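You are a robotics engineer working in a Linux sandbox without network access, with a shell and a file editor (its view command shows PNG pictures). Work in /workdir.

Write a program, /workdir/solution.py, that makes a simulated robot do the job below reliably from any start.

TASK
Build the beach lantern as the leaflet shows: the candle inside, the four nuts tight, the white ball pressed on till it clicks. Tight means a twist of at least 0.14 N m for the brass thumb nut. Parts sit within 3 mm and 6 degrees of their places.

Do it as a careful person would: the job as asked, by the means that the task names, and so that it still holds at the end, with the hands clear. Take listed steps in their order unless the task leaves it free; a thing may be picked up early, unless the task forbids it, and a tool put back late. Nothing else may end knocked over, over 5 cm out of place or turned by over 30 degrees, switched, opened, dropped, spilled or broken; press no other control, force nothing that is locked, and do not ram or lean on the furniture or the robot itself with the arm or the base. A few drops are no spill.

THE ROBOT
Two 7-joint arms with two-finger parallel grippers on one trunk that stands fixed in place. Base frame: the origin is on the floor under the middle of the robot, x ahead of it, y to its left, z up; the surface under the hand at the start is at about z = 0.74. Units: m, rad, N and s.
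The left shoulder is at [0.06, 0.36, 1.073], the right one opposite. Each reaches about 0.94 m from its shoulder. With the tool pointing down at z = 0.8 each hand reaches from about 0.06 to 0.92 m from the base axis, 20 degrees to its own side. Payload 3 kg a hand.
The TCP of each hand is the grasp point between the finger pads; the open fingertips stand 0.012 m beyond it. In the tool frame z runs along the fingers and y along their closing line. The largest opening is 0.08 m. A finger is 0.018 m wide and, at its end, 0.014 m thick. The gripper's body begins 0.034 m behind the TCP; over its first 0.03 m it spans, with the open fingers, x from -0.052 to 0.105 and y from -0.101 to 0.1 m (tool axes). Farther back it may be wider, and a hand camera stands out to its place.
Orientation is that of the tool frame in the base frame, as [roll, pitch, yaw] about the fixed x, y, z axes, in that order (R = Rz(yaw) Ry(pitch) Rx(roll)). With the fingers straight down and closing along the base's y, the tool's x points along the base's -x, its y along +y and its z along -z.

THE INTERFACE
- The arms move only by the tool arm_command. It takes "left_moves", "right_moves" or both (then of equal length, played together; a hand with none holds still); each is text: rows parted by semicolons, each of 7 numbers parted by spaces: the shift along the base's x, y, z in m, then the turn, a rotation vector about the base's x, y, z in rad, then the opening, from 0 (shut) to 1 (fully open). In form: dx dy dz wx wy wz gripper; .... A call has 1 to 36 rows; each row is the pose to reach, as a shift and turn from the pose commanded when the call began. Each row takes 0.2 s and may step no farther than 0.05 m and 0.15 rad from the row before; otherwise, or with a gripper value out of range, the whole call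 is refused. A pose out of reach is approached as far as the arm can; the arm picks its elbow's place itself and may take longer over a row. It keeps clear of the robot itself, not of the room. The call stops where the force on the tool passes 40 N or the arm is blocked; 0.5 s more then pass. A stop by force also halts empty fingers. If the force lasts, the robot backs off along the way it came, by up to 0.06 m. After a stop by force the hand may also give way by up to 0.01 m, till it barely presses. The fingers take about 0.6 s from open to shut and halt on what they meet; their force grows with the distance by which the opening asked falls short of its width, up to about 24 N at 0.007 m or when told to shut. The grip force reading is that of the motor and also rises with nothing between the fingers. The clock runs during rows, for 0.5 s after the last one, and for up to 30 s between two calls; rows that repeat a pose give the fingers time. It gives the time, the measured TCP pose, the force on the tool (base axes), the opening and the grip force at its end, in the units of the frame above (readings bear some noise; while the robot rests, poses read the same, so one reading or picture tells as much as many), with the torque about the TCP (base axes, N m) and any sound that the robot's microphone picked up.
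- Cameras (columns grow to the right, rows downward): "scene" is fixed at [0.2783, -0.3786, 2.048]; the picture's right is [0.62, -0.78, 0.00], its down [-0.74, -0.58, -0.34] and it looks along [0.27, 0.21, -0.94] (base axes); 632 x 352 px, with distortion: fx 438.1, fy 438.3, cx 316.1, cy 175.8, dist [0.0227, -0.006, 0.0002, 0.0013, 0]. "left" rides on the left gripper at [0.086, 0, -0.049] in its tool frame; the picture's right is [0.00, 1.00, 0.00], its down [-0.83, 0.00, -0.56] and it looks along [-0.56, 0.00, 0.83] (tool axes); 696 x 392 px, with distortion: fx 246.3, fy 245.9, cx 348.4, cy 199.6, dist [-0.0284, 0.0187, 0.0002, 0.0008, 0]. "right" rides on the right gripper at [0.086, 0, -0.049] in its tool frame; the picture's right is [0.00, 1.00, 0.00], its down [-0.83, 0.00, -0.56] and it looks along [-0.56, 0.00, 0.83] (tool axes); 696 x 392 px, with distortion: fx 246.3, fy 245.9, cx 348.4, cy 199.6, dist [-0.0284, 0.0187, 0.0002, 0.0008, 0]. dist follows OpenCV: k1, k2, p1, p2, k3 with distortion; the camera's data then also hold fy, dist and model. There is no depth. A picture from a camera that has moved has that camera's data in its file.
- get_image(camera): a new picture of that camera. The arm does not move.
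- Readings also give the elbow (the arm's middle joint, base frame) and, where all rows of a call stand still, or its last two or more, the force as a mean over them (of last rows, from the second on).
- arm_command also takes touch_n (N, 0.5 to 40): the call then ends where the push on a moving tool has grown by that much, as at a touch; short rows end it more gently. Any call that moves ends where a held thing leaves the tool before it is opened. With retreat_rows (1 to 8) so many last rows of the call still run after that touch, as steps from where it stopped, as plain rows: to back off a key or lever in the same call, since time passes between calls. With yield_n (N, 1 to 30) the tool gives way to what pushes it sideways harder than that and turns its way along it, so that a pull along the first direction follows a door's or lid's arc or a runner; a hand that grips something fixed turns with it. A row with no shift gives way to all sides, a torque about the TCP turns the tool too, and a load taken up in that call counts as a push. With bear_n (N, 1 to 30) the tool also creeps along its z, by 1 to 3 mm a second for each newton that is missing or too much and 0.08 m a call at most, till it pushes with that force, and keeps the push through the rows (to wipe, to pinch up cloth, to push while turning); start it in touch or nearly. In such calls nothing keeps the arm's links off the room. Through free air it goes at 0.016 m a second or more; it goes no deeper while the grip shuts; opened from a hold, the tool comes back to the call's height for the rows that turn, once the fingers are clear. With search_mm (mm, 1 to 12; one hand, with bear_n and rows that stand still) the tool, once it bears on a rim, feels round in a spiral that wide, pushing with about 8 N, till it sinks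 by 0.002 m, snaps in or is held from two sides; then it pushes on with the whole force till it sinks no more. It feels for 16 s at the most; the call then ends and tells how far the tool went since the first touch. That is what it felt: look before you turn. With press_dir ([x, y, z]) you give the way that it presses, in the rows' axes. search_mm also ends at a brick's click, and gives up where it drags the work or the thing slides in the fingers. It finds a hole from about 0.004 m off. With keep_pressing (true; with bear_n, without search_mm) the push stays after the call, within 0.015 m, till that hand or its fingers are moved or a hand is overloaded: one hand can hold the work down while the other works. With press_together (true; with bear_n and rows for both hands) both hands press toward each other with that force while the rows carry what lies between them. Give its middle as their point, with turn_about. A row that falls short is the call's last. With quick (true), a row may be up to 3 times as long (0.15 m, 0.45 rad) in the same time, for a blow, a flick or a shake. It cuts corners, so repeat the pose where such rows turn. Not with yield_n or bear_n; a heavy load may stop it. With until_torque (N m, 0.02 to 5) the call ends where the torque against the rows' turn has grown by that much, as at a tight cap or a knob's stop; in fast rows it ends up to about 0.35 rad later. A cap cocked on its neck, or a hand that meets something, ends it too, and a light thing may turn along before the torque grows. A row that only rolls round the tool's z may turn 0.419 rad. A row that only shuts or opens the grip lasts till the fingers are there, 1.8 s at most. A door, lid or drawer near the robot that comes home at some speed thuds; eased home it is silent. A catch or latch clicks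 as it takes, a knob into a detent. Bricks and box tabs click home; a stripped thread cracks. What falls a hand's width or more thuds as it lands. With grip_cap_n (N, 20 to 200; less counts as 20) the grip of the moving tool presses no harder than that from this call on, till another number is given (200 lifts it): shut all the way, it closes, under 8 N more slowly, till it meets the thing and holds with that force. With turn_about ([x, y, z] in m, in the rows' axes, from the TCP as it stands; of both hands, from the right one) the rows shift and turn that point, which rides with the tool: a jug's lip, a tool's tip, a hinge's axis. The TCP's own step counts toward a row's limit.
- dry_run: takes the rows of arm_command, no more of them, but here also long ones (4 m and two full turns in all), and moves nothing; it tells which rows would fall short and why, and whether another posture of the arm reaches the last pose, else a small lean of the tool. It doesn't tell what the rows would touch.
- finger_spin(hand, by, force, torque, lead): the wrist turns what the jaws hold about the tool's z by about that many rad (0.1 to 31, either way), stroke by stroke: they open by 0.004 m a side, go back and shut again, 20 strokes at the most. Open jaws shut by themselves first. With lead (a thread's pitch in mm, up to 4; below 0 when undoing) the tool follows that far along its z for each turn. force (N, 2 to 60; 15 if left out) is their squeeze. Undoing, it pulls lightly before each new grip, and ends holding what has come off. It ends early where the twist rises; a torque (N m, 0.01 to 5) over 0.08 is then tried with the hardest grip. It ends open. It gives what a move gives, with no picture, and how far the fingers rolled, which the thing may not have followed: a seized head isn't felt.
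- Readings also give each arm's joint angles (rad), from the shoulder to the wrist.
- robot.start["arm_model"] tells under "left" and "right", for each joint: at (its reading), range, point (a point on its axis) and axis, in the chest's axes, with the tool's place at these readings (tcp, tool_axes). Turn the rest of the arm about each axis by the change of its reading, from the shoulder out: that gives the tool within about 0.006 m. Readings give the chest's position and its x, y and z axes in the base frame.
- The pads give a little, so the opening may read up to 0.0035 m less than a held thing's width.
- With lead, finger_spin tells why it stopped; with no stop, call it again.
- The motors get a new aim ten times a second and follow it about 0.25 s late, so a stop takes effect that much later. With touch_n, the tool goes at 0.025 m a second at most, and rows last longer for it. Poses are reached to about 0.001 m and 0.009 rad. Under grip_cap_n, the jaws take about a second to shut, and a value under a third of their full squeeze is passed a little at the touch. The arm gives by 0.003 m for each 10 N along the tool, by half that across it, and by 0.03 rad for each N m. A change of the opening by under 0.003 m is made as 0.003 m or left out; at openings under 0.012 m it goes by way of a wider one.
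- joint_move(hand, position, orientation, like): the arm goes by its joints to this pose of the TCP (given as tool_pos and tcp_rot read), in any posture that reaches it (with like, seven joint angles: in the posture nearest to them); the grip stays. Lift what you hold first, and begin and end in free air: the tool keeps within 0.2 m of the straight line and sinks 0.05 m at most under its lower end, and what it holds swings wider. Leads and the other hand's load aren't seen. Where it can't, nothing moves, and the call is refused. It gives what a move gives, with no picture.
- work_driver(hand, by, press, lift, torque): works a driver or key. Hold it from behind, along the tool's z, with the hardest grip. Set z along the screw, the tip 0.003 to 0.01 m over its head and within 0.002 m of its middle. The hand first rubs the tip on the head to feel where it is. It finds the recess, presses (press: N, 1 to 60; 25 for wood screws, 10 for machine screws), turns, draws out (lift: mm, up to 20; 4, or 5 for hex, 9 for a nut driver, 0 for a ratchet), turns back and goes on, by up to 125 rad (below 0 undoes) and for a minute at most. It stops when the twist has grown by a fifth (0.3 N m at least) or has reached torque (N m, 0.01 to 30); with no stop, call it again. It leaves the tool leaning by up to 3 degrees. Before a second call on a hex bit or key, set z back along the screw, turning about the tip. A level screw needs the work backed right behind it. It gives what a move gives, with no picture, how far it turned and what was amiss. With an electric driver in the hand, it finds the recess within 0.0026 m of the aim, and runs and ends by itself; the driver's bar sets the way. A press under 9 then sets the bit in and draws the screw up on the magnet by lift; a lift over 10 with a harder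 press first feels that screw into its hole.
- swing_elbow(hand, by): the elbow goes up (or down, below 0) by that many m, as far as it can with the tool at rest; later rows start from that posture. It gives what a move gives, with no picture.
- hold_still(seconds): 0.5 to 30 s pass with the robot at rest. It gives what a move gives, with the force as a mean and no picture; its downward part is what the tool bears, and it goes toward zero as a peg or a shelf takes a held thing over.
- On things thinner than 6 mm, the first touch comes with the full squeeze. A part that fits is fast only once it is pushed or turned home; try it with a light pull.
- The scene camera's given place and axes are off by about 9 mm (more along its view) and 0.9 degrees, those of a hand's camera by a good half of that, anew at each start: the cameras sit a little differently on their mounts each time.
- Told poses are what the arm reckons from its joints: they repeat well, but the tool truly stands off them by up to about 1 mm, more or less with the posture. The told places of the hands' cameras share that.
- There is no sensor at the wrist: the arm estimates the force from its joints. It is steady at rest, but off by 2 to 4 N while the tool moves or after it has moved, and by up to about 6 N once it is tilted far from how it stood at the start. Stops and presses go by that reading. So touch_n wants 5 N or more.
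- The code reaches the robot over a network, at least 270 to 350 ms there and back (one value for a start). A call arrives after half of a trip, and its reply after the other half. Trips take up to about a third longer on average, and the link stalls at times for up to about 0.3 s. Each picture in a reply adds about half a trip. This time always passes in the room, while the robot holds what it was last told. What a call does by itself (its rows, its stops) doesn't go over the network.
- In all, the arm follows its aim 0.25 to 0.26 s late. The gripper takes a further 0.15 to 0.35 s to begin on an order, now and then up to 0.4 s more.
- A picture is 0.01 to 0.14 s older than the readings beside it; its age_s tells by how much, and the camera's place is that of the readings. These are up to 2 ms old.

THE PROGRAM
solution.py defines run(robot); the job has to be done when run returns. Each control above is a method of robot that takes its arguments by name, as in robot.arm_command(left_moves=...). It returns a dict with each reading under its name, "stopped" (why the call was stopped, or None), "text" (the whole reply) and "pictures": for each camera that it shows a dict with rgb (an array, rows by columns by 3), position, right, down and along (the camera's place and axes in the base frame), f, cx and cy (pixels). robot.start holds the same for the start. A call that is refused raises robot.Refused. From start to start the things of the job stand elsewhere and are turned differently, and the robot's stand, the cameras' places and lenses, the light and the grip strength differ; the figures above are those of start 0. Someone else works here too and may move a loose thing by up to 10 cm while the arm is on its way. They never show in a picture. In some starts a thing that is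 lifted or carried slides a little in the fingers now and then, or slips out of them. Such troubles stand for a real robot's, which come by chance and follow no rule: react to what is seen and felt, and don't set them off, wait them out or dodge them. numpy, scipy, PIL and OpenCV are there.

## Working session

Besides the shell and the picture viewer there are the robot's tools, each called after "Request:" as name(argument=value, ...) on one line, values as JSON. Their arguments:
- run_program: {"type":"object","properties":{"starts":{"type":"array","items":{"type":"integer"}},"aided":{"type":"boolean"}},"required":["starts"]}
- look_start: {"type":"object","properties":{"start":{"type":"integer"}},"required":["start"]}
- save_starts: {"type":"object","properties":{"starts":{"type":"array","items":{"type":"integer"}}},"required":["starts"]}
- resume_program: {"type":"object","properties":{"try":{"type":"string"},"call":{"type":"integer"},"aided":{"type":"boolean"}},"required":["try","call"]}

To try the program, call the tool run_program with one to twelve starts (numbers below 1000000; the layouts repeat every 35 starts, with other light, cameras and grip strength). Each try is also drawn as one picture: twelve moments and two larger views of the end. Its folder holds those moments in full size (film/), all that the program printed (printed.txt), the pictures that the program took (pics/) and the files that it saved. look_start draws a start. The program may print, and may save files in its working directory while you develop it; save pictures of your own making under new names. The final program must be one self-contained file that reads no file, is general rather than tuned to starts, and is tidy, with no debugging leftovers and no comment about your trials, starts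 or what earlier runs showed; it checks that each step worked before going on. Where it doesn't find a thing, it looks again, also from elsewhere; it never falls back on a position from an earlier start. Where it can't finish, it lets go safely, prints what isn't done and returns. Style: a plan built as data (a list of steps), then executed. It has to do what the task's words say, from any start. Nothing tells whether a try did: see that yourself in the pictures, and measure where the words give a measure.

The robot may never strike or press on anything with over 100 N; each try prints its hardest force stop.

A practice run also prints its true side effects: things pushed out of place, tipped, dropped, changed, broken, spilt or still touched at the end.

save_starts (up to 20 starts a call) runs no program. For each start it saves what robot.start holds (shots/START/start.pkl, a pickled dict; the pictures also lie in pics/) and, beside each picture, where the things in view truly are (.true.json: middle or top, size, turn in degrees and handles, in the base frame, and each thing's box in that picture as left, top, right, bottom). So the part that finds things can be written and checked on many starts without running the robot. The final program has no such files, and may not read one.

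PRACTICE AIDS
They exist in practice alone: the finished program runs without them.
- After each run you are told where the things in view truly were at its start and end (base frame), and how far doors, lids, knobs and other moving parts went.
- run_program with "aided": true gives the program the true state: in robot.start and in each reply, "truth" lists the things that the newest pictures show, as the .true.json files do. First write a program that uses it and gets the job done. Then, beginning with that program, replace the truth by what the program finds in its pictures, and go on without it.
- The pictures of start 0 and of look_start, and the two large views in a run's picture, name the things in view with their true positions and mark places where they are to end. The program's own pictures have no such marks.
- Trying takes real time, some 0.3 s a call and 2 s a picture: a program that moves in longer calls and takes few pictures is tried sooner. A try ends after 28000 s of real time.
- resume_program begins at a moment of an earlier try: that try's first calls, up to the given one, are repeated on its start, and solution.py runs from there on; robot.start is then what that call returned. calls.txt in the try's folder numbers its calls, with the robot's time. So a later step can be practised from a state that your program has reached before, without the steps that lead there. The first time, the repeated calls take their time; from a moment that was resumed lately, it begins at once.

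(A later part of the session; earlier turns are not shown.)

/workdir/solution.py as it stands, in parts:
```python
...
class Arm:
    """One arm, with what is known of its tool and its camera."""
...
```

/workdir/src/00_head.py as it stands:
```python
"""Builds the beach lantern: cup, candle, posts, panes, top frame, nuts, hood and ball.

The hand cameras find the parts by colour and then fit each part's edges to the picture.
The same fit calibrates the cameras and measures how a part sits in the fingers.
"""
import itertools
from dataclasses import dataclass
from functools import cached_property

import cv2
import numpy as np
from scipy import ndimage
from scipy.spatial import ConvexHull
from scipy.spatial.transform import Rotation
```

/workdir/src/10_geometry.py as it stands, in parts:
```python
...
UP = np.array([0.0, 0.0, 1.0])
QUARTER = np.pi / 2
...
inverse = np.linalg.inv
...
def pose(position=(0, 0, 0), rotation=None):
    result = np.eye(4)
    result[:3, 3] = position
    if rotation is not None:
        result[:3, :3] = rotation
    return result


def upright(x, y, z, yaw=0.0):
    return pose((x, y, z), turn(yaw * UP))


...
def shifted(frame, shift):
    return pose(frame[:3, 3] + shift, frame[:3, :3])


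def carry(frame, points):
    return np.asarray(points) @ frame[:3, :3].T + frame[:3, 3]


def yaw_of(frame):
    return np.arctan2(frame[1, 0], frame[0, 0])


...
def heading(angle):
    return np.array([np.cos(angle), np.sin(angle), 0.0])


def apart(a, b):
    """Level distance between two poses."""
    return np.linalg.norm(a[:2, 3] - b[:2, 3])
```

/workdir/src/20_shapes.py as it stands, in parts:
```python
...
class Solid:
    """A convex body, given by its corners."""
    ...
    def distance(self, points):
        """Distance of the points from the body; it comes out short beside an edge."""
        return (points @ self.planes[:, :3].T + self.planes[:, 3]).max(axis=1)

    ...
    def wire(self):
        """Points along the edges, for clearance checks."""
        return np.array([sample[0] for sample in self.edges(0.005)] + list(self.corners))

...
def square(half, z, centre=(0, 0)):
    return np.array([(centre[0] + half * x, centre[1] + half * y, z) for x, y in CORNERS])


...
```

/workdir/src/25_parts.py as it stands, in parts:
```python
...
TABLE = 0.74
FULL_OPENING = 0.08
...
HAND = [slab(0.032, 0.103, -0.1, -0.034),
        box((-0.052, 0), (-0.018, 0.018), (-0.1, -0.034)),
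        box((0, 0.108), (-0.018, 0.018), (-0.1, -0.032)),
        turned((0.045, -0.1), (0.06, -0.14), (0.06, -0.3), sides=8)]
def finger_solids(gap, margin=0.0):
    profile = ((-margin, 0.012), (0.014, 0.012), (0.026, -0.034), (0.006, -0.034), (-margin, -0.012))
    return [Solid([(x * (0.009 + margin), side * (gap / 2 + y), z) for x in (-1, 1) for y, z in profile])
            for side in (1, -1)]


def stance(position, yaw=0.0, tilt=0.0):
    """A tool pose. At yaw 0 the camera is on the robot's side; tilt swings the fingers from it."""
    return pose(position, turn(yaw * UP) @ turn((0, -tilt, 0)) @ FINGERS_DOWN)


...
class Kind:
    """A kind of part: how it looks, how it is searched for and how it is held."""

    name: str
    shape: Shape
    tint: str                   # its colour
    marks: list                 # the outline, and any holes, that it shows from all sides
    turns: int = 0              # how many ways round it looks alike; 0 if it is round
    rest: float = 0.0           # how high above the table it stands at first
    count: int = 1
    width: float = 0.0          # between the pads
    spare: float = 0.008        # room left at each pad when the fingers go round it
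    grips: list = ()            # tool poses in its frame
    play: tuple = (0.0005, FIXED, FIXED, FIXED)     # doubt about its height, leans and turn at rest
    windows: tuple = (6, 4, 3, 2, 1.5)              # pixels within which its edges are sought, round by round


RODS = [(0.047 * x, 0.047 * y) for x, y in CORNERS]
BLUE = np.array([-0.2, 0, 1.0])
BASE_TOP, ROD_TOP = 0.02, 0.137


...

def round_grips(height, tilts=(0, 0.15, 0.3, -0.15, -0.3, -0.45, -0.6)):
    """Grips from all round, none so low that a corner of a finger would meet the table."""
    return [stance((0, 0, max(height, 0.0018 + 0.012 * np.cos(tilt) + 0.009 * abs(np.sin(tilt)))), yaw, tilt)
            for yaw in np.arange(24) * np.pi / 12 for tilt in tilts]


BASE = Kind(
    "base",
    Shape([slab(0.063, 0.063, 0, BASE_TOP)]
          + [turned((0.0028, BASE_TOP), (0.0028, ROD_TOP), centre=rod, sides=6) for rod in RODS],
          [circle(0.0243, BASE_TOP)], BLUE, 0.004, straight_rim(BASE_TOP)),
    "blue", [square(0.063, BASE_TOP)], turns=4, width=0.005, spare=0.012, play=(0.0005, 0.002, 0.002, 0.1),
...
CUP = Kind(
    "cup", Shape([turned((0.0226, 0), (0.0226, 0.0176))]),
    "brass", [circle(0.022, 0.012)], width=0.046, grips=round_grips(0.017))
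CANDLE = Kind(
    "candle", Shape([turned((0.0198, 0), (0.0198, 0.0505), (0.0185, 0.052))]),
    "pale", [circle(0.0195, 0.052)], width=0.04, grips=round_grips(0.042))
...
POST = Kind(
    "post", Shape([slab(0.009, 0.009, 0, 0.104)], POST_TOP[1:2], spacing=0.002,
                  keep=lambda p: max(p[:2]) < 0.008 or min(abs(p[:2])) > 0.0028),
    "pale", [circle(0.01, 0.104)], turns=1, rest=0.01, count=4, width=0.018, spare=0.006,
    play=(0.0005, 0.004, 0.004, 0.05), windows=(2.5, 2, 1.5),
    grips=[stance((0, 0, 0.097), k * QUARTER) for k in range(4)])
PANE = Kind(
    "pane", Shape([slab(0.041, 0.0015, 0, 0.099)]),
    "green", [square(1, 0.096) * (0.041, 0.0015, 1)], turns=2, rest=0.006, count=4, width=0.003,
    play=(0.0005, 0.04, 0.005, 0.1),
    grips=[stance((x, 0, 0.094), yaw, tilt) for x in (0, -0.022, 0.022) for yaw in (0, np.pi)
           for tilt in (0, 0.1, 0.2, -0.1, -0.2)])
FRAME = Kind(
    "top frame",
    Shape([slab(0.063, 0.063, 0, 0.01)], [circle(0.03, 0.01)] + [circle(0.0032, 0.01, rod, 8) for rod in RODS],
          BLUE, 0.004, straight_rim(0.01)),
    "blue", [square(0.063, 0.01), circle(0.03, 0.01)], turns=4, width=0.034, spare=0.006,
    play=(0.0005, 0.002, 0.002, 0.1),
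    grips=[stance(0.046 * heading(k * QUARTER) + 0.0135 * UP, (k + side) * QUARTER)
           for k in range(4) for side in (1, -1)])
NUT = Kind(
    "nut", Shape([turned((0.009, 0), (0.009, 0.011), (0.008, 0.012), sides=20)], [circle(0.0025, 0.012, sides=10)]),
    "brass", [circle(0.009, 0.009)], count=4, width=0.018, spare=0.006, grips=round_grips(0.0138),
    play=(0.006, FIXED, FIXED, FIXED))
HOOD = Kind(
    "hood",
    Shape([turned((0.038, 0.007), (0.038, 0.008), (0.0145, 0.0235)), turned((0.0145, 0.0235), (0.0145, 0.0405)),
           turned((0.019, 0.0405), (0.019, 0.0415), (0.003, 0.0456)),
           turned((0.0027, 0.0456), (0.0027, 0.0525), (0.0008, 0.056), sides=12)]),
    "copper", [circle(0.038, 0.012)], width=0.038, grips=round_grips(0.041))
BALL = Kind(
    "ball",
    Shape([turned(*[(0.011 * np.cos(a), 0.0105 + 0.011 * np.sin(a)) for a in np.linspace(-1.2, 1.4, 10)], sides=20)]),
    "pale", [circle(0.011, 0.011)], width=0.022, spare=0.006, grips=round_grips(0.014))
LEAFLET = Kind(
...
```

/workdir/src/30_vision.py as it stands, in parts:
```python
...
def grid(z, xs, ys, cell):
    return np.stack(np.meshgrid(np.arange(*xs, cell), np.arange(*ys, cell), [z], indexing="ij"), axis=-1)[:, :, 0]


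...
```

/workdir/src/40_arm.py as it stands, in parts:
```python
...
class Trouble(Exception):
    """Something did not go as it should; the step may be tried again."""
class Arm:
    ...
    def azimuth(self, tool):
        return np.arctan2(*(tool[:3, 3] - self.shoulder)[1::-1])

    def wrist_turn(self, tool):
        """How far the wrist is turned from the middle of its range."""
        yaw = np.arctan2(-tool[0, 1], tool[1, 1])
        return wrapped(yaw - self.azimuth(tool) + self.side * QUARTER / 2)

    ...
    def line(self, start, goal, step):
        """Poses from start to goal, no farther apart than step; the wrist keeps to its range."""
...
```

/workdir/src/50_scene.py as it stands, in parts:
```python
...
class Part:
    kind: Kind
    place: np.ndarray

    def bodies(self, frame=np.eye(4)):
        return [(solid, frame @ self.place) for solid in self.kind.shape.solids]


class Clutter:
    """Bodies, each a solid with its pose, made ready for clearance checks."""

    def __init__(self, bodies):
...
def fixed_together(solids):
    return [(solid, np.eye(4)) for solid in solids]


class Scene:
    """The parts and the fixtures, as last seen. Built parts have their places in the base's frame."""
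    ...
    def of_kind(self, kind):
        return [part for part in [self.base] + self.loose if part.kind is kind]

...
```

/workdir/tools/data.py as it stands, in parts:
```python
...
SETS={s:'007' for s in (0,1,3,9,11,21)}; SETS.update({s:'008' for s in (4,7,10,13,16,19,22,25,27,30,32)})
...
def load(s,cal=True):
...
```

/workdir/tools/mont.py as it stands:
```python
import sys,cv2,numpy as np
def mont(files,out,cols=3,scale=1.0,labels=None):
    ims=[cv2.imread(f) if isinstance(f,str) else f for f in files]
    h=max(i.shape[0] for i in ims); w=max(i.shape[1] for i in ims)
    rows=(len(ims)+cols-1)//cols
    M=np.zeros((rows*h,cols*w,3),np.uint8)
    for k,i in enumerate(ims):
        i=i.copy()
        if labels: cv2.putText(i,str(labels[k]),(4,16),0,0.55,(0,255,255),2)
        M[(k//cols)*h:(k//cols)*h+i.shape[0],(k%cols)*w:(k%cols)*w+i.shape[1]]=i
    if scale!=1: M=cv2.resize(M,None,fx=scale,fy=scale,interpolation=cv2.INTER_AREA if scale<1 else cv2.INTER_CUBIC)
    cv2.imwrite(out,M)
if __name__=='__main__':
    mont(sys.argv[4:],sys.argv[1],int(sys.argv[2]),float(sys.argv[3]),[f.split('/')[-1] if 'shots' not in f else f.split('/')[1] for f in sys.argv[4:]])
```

View /workdir/view/a.png

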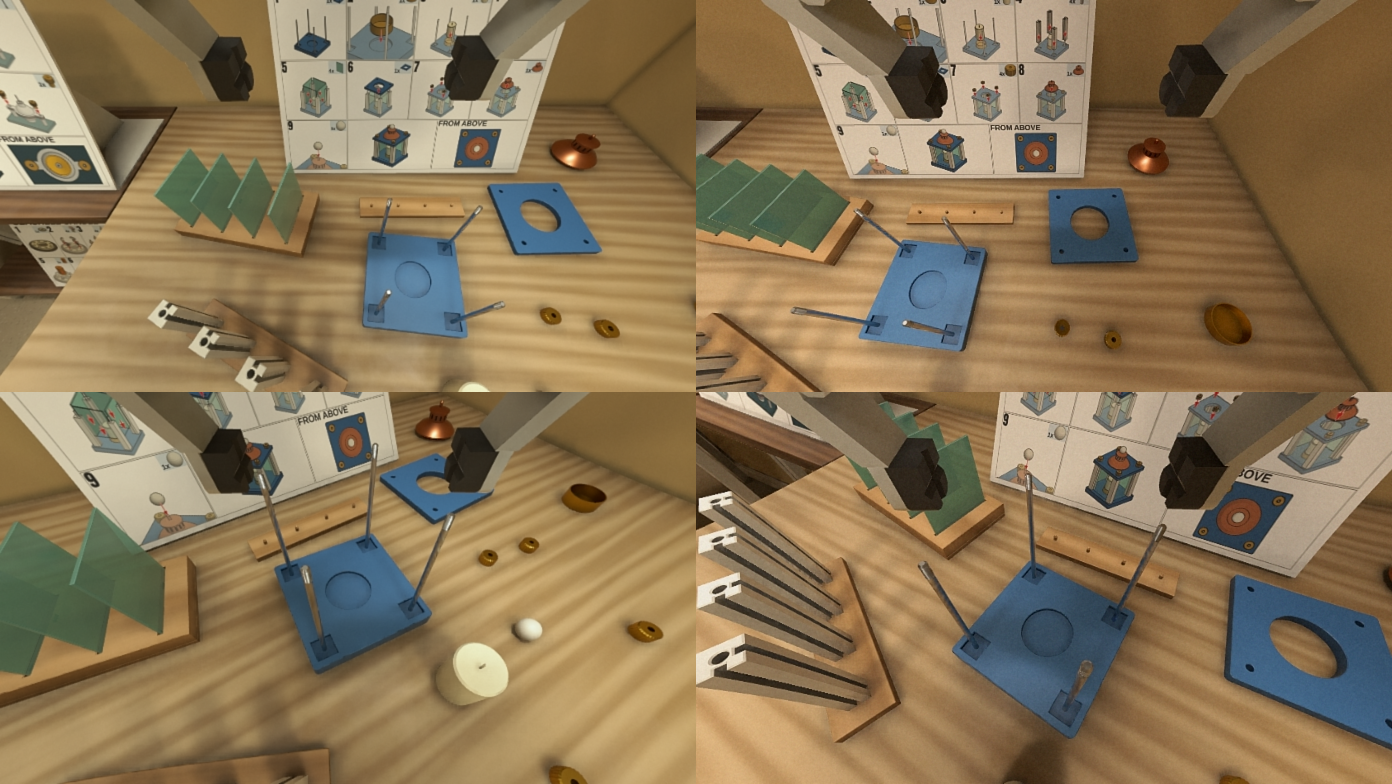

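```bash
cd /workdir; cat > src/55_planning.py <<'E'


# ---------------------------------------------------------------------------------------------
# Choosing grips, places and ways
# ---------------------------------------------------------------------------------------------

HAND_BODY = Clutter(fixed_together(HAND))


def level(place):
    return upright(*place[:3, 3], yaw_of(place))


def ways_round(kind, place):
    """The poses in which a part fills a place equally well."""
    count = kind.turns or 24
    return [place @ upright(0, 0, 0, 2 * np.pi * k / count) for k in range(count)]


class Judge:
    """Rates tool poses for taking or leaving one part: lower is better, infinite won't do."""

    def __init__(self, scene, part):
        self.clutter = Clutter(scene.bodies(without=part))
        self.fingers = Clutter(fixed_together(finger_solids(part.kind.opening)))
        self.known = {}

    def rate(self, arm, tool):
        key = (arm, (tool.round(4) + 0.0).tobytes())
        if key not in self.known:
            self.known[key] = arm.strain(tool)
            if self.known[key] < np.inf:
                self.known[key] += self.crowding(tool)
        return self.known[key]

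    def crowding(self, tool):
        room = min(self.clutter.room(HAND_BODY, tool), carry(tool, HAND_BODY.points)[:, 2].min() - TABLE)
        if room < 0.004:
            return np.inf
        finger_room = self.clutter.room(self.fingers, shifted(tool, 0.003 * UP), 0.012)
        return np.inf if finger_room < 0.002 else 20 * max(0, 0.02 - room) + 40 * (0.012 - finger_room)


@dataclass
class Transfer:
    """Which arm takes which part by which grip, and the pose in which it leaves it."""

    cost: float
    arm: Arm
    part: Part
    grip: np.ndarray
    goal: np.ndarray


def best_transfer(scene, arms, parts, goals, straight=False):
    """The easiest way to bring one of the parts into one of the poses, or None."""
    best = Transfer(np.inf, None, None, None, None)
    for part in parts:
        judge = Judge(scene, part)
        grips = [grip for grip in part.kind.grips if not straight or grip[2, 2] < -0.999]
        takes = [(arm.strain(level(part.place) @ grip), arm, grip) for arm in arms for grip in grips]
        for strain, arm, grip in sorted(takes, key=lambda take: take[0]):
            if strain >= best.cost:
                break
            tool = level(part.place) @ grip
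            cost = judge.rate(arm, tool) + 10 * np.linalg.norm(grip[:2, 3]) + part.misgiving(tool)
            for goal in goals if cost < best.cost else []:
                total = cost + judge.rate(arm, goal @ grip) + 0.1 * abs(arm.wrist_turn(goal @ grip) - arm.wrist_turn(tool))
                if total < best.cost:
                    best = Transfer(total, arm, part, grip, goal)
    return best if best.arm else None


def free_spots(scene, part, near):
    """Clear places on the table for a small part, best first: with room all round, near a pose."""
    (front, _), (right, left) = scene.bounds
    points = grid(TABLE, (max(front + 0.08, 0.38), 0.74), (right + 0.16, left - 0.1), 0.02).reshape(-1, 3)
    reach = np.linalg.norm(part.kind.shape.wire[:, :2], axis=1).max()
    others = np.vstack([carry(place, solid.wire) for solid, place in scene.bodies(without=part)])
    tall = others[:, 2] > TABLE + 0.04
    room, hand_room = (cKDTree(some[:, :2]).query(points[:, :2])[0] for some in (others, others[tall]))
    cost = (np.linalg.norm(points[:, :2] - near[:2, 3], axis=1)
            + 8 * np.maximum(0, 0.05 + reach - room) + 4 * np.maximum(0, 0.12 - hand_room))
    return [pose(points[k]) for k in np.argsort(cost) if room[k] > reach + 0.025]


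def building_sites(scene):
    """Poses for the base, best first, each with the small parts that are in the way there."""
    small = [part for part in scene.loose if part.kind.turns == 0]
    heavy = Clutter(scene.fixtures + [body for part in scene.loose if part not in small for body in part.bodies()])
    plate = BASE.shape.solids[0]
    footprint = Clutter(fixed_together([plate]))
    radii = np.array([part.kind.shape.wire[:, 0].max() for part in small])
    centres = np.array([part.place[:3, 3] for part in small]) + 0.01 * UP
    front = scene.bounds[0][0]
    here = level(scene.base.place)
    places = [here] + [upright(*point, yaw) for point in grid(TABLE, (0.44, 0.64), (-0.1, 0.06), 0.01).reshape(-1, 3)
                       for yaw in yaw_of(here) + np.arange(-3, 3) * QUARTER / 6]
    sites = []
    for place in places:
        rods = carry(place, square(0.047, 0))
        reach = np.hypot(rods[:, 0] - 0.06, np.abs(rods[:, 1]) + 0.36).max()
        if reach < 0.75 and np.abs(rods[:, 1]).max() < 0.15 and rods[:, 0].min() > front + 0.05:
            room = heavy.room(footprint, place, 0.06)
            gaps = plate.distance(carry(inverse(place), centres)) - radii
            if room > (0.012 if place is not here else -np.inf):
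                cost = (10 * max(0, reach - 0.7) + 20 * (0.06 - room) + 0.3 * (place is not here)
                        + np.interp(gaps, (0.015, 0.05), (0.7, 0)).sum())
                sites.append((cost, place, [part for part, gap in zip(small, gaps) if gap < 0.015]))
    return [site[1:] for site in sorted(sites, key=lambda site: site[0])]


def clear_way(scene, arm, goal, floor):
    """Waypoints up, across and down to the goal, with all that the hand holds above the floor."""
    held = arm.held.bodies() if arm.held else []
    hand = Clutter(fixed_together(HAND + finger_solids(arm.opening)) + held)
    clutter = Clutter(scene.bodies(without=arm.held))
    ends = arm.tool, goal
    hang = max(end[2, 3] - carry(end, hand.points)[:, 2].min() for end in ends)
    lowest = max(floor + hang, min(end[2, 3] for end in ends))
    for margin in (0.02, 0.008):
        for height in np.arange(lowest, 1.12, 0.02):
            first, last = (shifted(end, max(0, height - end[2, 3]) * UP) for end in ends)
            needed = min(margin, *(0.8 * clutter.room(hand, end) for end in (first, last)))
            for back in (0, 0.08, 0.16) if needed > min(margin, 0.009) - 1e-6 else ():
                turning = [shifted(end, -back * heading(arm.azimuth(end))) for end in (first, last)]
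                way = [first] + turning * (back > 0) + [last]
                poses = [p for a, b in zip(way, way[1:]) for p in arm.line(a, b, 0.02)]
                if all(clutter.room(hand, p) >= needed for p in poses):
                    return way + [goal]
    raise Trouble(f"there is no clear way for the {arm.name} hand")
E
python3 - <<'E'
import re
p='/workdir/src/00_head.py'; s=open(p).read()
s=s.replace("from scipy.spatial import ConvexHull","from scipy.spatial import ConvexHull, cKDTree").replace("import dataclass","import dataclass, field"); open(p,'w').write(s)
p='/workdir/src/25_parts.py'; s=open(p).read()
s=s.replace("""round by round

""","""round by round

    @property
    def opening(self):
        return min(self.width + 2 * self.spare, FULL_OPENING)

""",1)
s=s.replace("""def round_grips(height, tilts=(0, 0.15, 0.3, -0.15, -0.3, -0.45, -0.6)):
    \"\"\"Grips from all round, none so low that a corner of a finger would meet the table.\"\"\"
    return [stance((0, 0, max(height, 0.0018 + 0.012 * np.cos(tilt) + 0.009 * abs(np.sin(tilt)))), yaw, tilt)
            for yaw in np.arange(24) * np.pi / 12 for tilt in tilts]
""","""def lowest_grip(tilt):
    \"\"\"The height of the tool at which a corner of a finger just clears the table.\"\"\"
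    return 0.0018 + 0.012 * np.cos(tilt) + 0.009 * abs(np.sin(tilt))


def round_grips(height=0.0):
    return [stance(max(height, lowest_grip(tilt)) * UP, yaw, tilt)
            for yaw in np.arange(24) * np.pi / 12 for tilt in (0, 0.15, 0.3, -0.15, -0.3, -0.45, -0.6)]
""")
s=s.replace("""    grips=[stance(0.046 * heading(k * QUARTER) + 0.0135 * UP, (k + side) * QUARTER)
           for k in range(4) for side in (1, -1)])""","""    grips=[stance(0.046 * heading(k * QUARTER) + lowest_grip(tilt) * UP, (k + side) * QUARTER, tilt)
           for k in range(4) for side in (1, -1) for tilt in (0, 0.15, 0.3, -0.15, -0.3)])""")
s=s.replace("round_grips(0.0138)","round_grips()").replace("round_grips(0.014)","round_grips()")
open(p,'w').write(s)
p='/workdir/src/50_scene.py'; s=open(p).read()
s=s.replace("""    place: np.ndarray

    def bodies(self, frame=np.eye(4)):
        return [(solid, frame @ self.place) for solid in self.kind.shape.solids]
""","""    place: np.ndarray
    failed: list = field(default_factory=list)      # tool poses that did not get hold of it

    def bodies(self, frame=np.eye(4)):
        return [(solid, frame @ self.place) for solid in self.kind.shape.solids]

    def misgiving(self, tool):
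        return sum(np.abs(tool - other).max() < 0.4 for other in self.failed)
""")
open(p,'w').write(s)
E
cat > tools/plan.py <<'E'
exec(open('/workdir/tools/data.py').read())
KINDS={k.name:k for k in (BASE,CUP,CANDLE,POST,PANE,FRAME,NUT,HOOD,BALL)}
class R: start={f'{h}_{k}':v for h in('left','right') for k,v in (('tool_pos',[0.38,0.38 if h=='left' else -0.38,1.05]),('tcp_rot',[np.pi,0,np.pi]),('finger_gap',0.08),('contact_force',[0,0,0]))}
def scene(s):
    d=pickle.load(open(f'/workdir/tools/scenes/{s}.pkl','rb')); sc=Scene(); sc.bounds=d['bounds']; sc.fixtures=[(Solid(c),p) for c,p in d['fixtures']]
    P=[Part(KINDS[n],p) for n,p in d['parts']]; sc.base=P[0]; sc.loose=P[1:]; return sc
SEATS=[(CUP,pose((0,0,.017)),False),(CANDLE,pose((0,0,.0185)),False)]+[(POST,upright(*RODS[k],.016,np.pi+k*QUARTER),False) for k in range(4)]+[(PANE,upright(*0.047*heading(k*QUARTER)[:2],.02,(k+1)*QUARTER),False) for k in range(4)]+[(FRAME,pose((0,0,.12)),False)]+[(NUT,pose((*r,.13)),True) for r in RODS]+[(HOOD,pose((0,0,.123)),False),(BALL,pose((0,0,.1686)),True)]
def job(s):
    t0=time.time(); sc=scene(s); arms=[Arm(R,'left'),Arm(R,'right')]; out=[]
    sites=building_sites(sc); place,way=sites[0]
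    out.append('site %.2f,%.2f|%d from %.2f,%.2f way %s %.0fs'%(*place[:2,3],np.degrees(yaw_of(place)),*sc.base.place[:2,3],[p.kind.name for p in way],time.time()-t0))
    def do(t,floor=TABLE+0.16):
        a=t.arm; a.opening=t.part.kind.opening
        try:
            w=clear_way(sc,a,shifted(level(t.part.place)@t.grip,0.06*UP),TABLE+0.16); a.tool=level(t.part.place)@t.grip
            a.held=t.part; t.part.place=inverse(t.grip); w2=clear_way(sc,a,shifted(t.goal@t.grip,0.02*UP),floor); r='' if len(w)+len(w2)==6 else '~'
        except Trouble: r='NOWAY'
        a.held=None; a.tool=t.goal@t.grip; t.part.place=t.goal; return '%s%.1f%s'%(a.name[0],t.cost,r)
    for p in way:
        g=Part(BASE,place); sc.loose.append(g)
        t=best_transfer(sc,arms,[p],[w for sp in free_spots(sc,p,p.place)[:3] for w in ways_round(p.kind,sp)]); out.append('clear '+(do(t) if t else 'NONE')); sc.loose.remove(g)
    if apart(place,sc.base.place)>1e-6:
        t=best_transfer(sc,arms,[sc.base],ways_round(BASE,place)); out.append('base '+(do(t,TABLE+0.02) if t else 'NONE'))
    for K,seat,st in SEATS:
        if not sc.of_kind(K): continue
        goals=ways_round(K,sc.base.place@seat); t=best_transfer(sc,arms,sc.of_kind(K),goals,st); tag=K.name[-4:]
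        if t is None:
            p=sc.of_kind(K)[0]; t=best_transfer(sc,arms,[p],[w for sp in free_spots(sc,p,p.place)[:3] for w in ways_round(K,sp)])
            tag+=' STAGE '+(do(t) if t else 'NONE %s'%p.place[:2,3]); t=best_transfer(sc,arms,sc.of_kind(K),goals,st)
        if t is None: out.append(tag+' NONE'); sc.loose.remove(sc.of_kind(K)[0]); sc.built.append(Part(K,seat)); continue
        out.append(tag+' '+do(t)); sc.loose.remove(t.part); sc.built.append(Part(K,seat))
    return '%d %s %.0fs'%(s,'|'.join(out),time.time()-t0)
if __name__=='__main__':
    import multiprocessing as mp
    for r in mp.Pool(2).imap(job,[int(a) for a in sys.argv[1:]] or list(SETS)): print(r)
E
OMP_NUM_THREADS=1 timeout 550 python3 tools/plan.py 0 4
```

```text
0 site 0.44,0.05|19 from 0.63,-0.10 way [] 1s|base r0.7~|cup r0.4|ndle l0.2|post l0.4|post r0.3|post l0.6|post l0.6|pane l0.3|pane l0.5|pane l0.6|pane l1.0|rame r0.5|nut l0.3|nut r1.3|nut STAGE r2.2 r0.3|nut STAGE NONE [ 0.883 -0.343] NONE|hood r0.0|ball r0.2 3s
4 site 0.44,0.03|114 from 0.70,-0.03 way [] 1s|base r0.7~|cup r0.5|ndle r0.2|post r0.3|post l0.7|post l0.5|post l0.6|pane l0.9|pane l0.7|pane l0.9|pane l0.8|rame r0.5|nut r0.3|nut r0.3|nut r0.3|nut r0.6~|hood r4.2|ball r0.2 4s
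```

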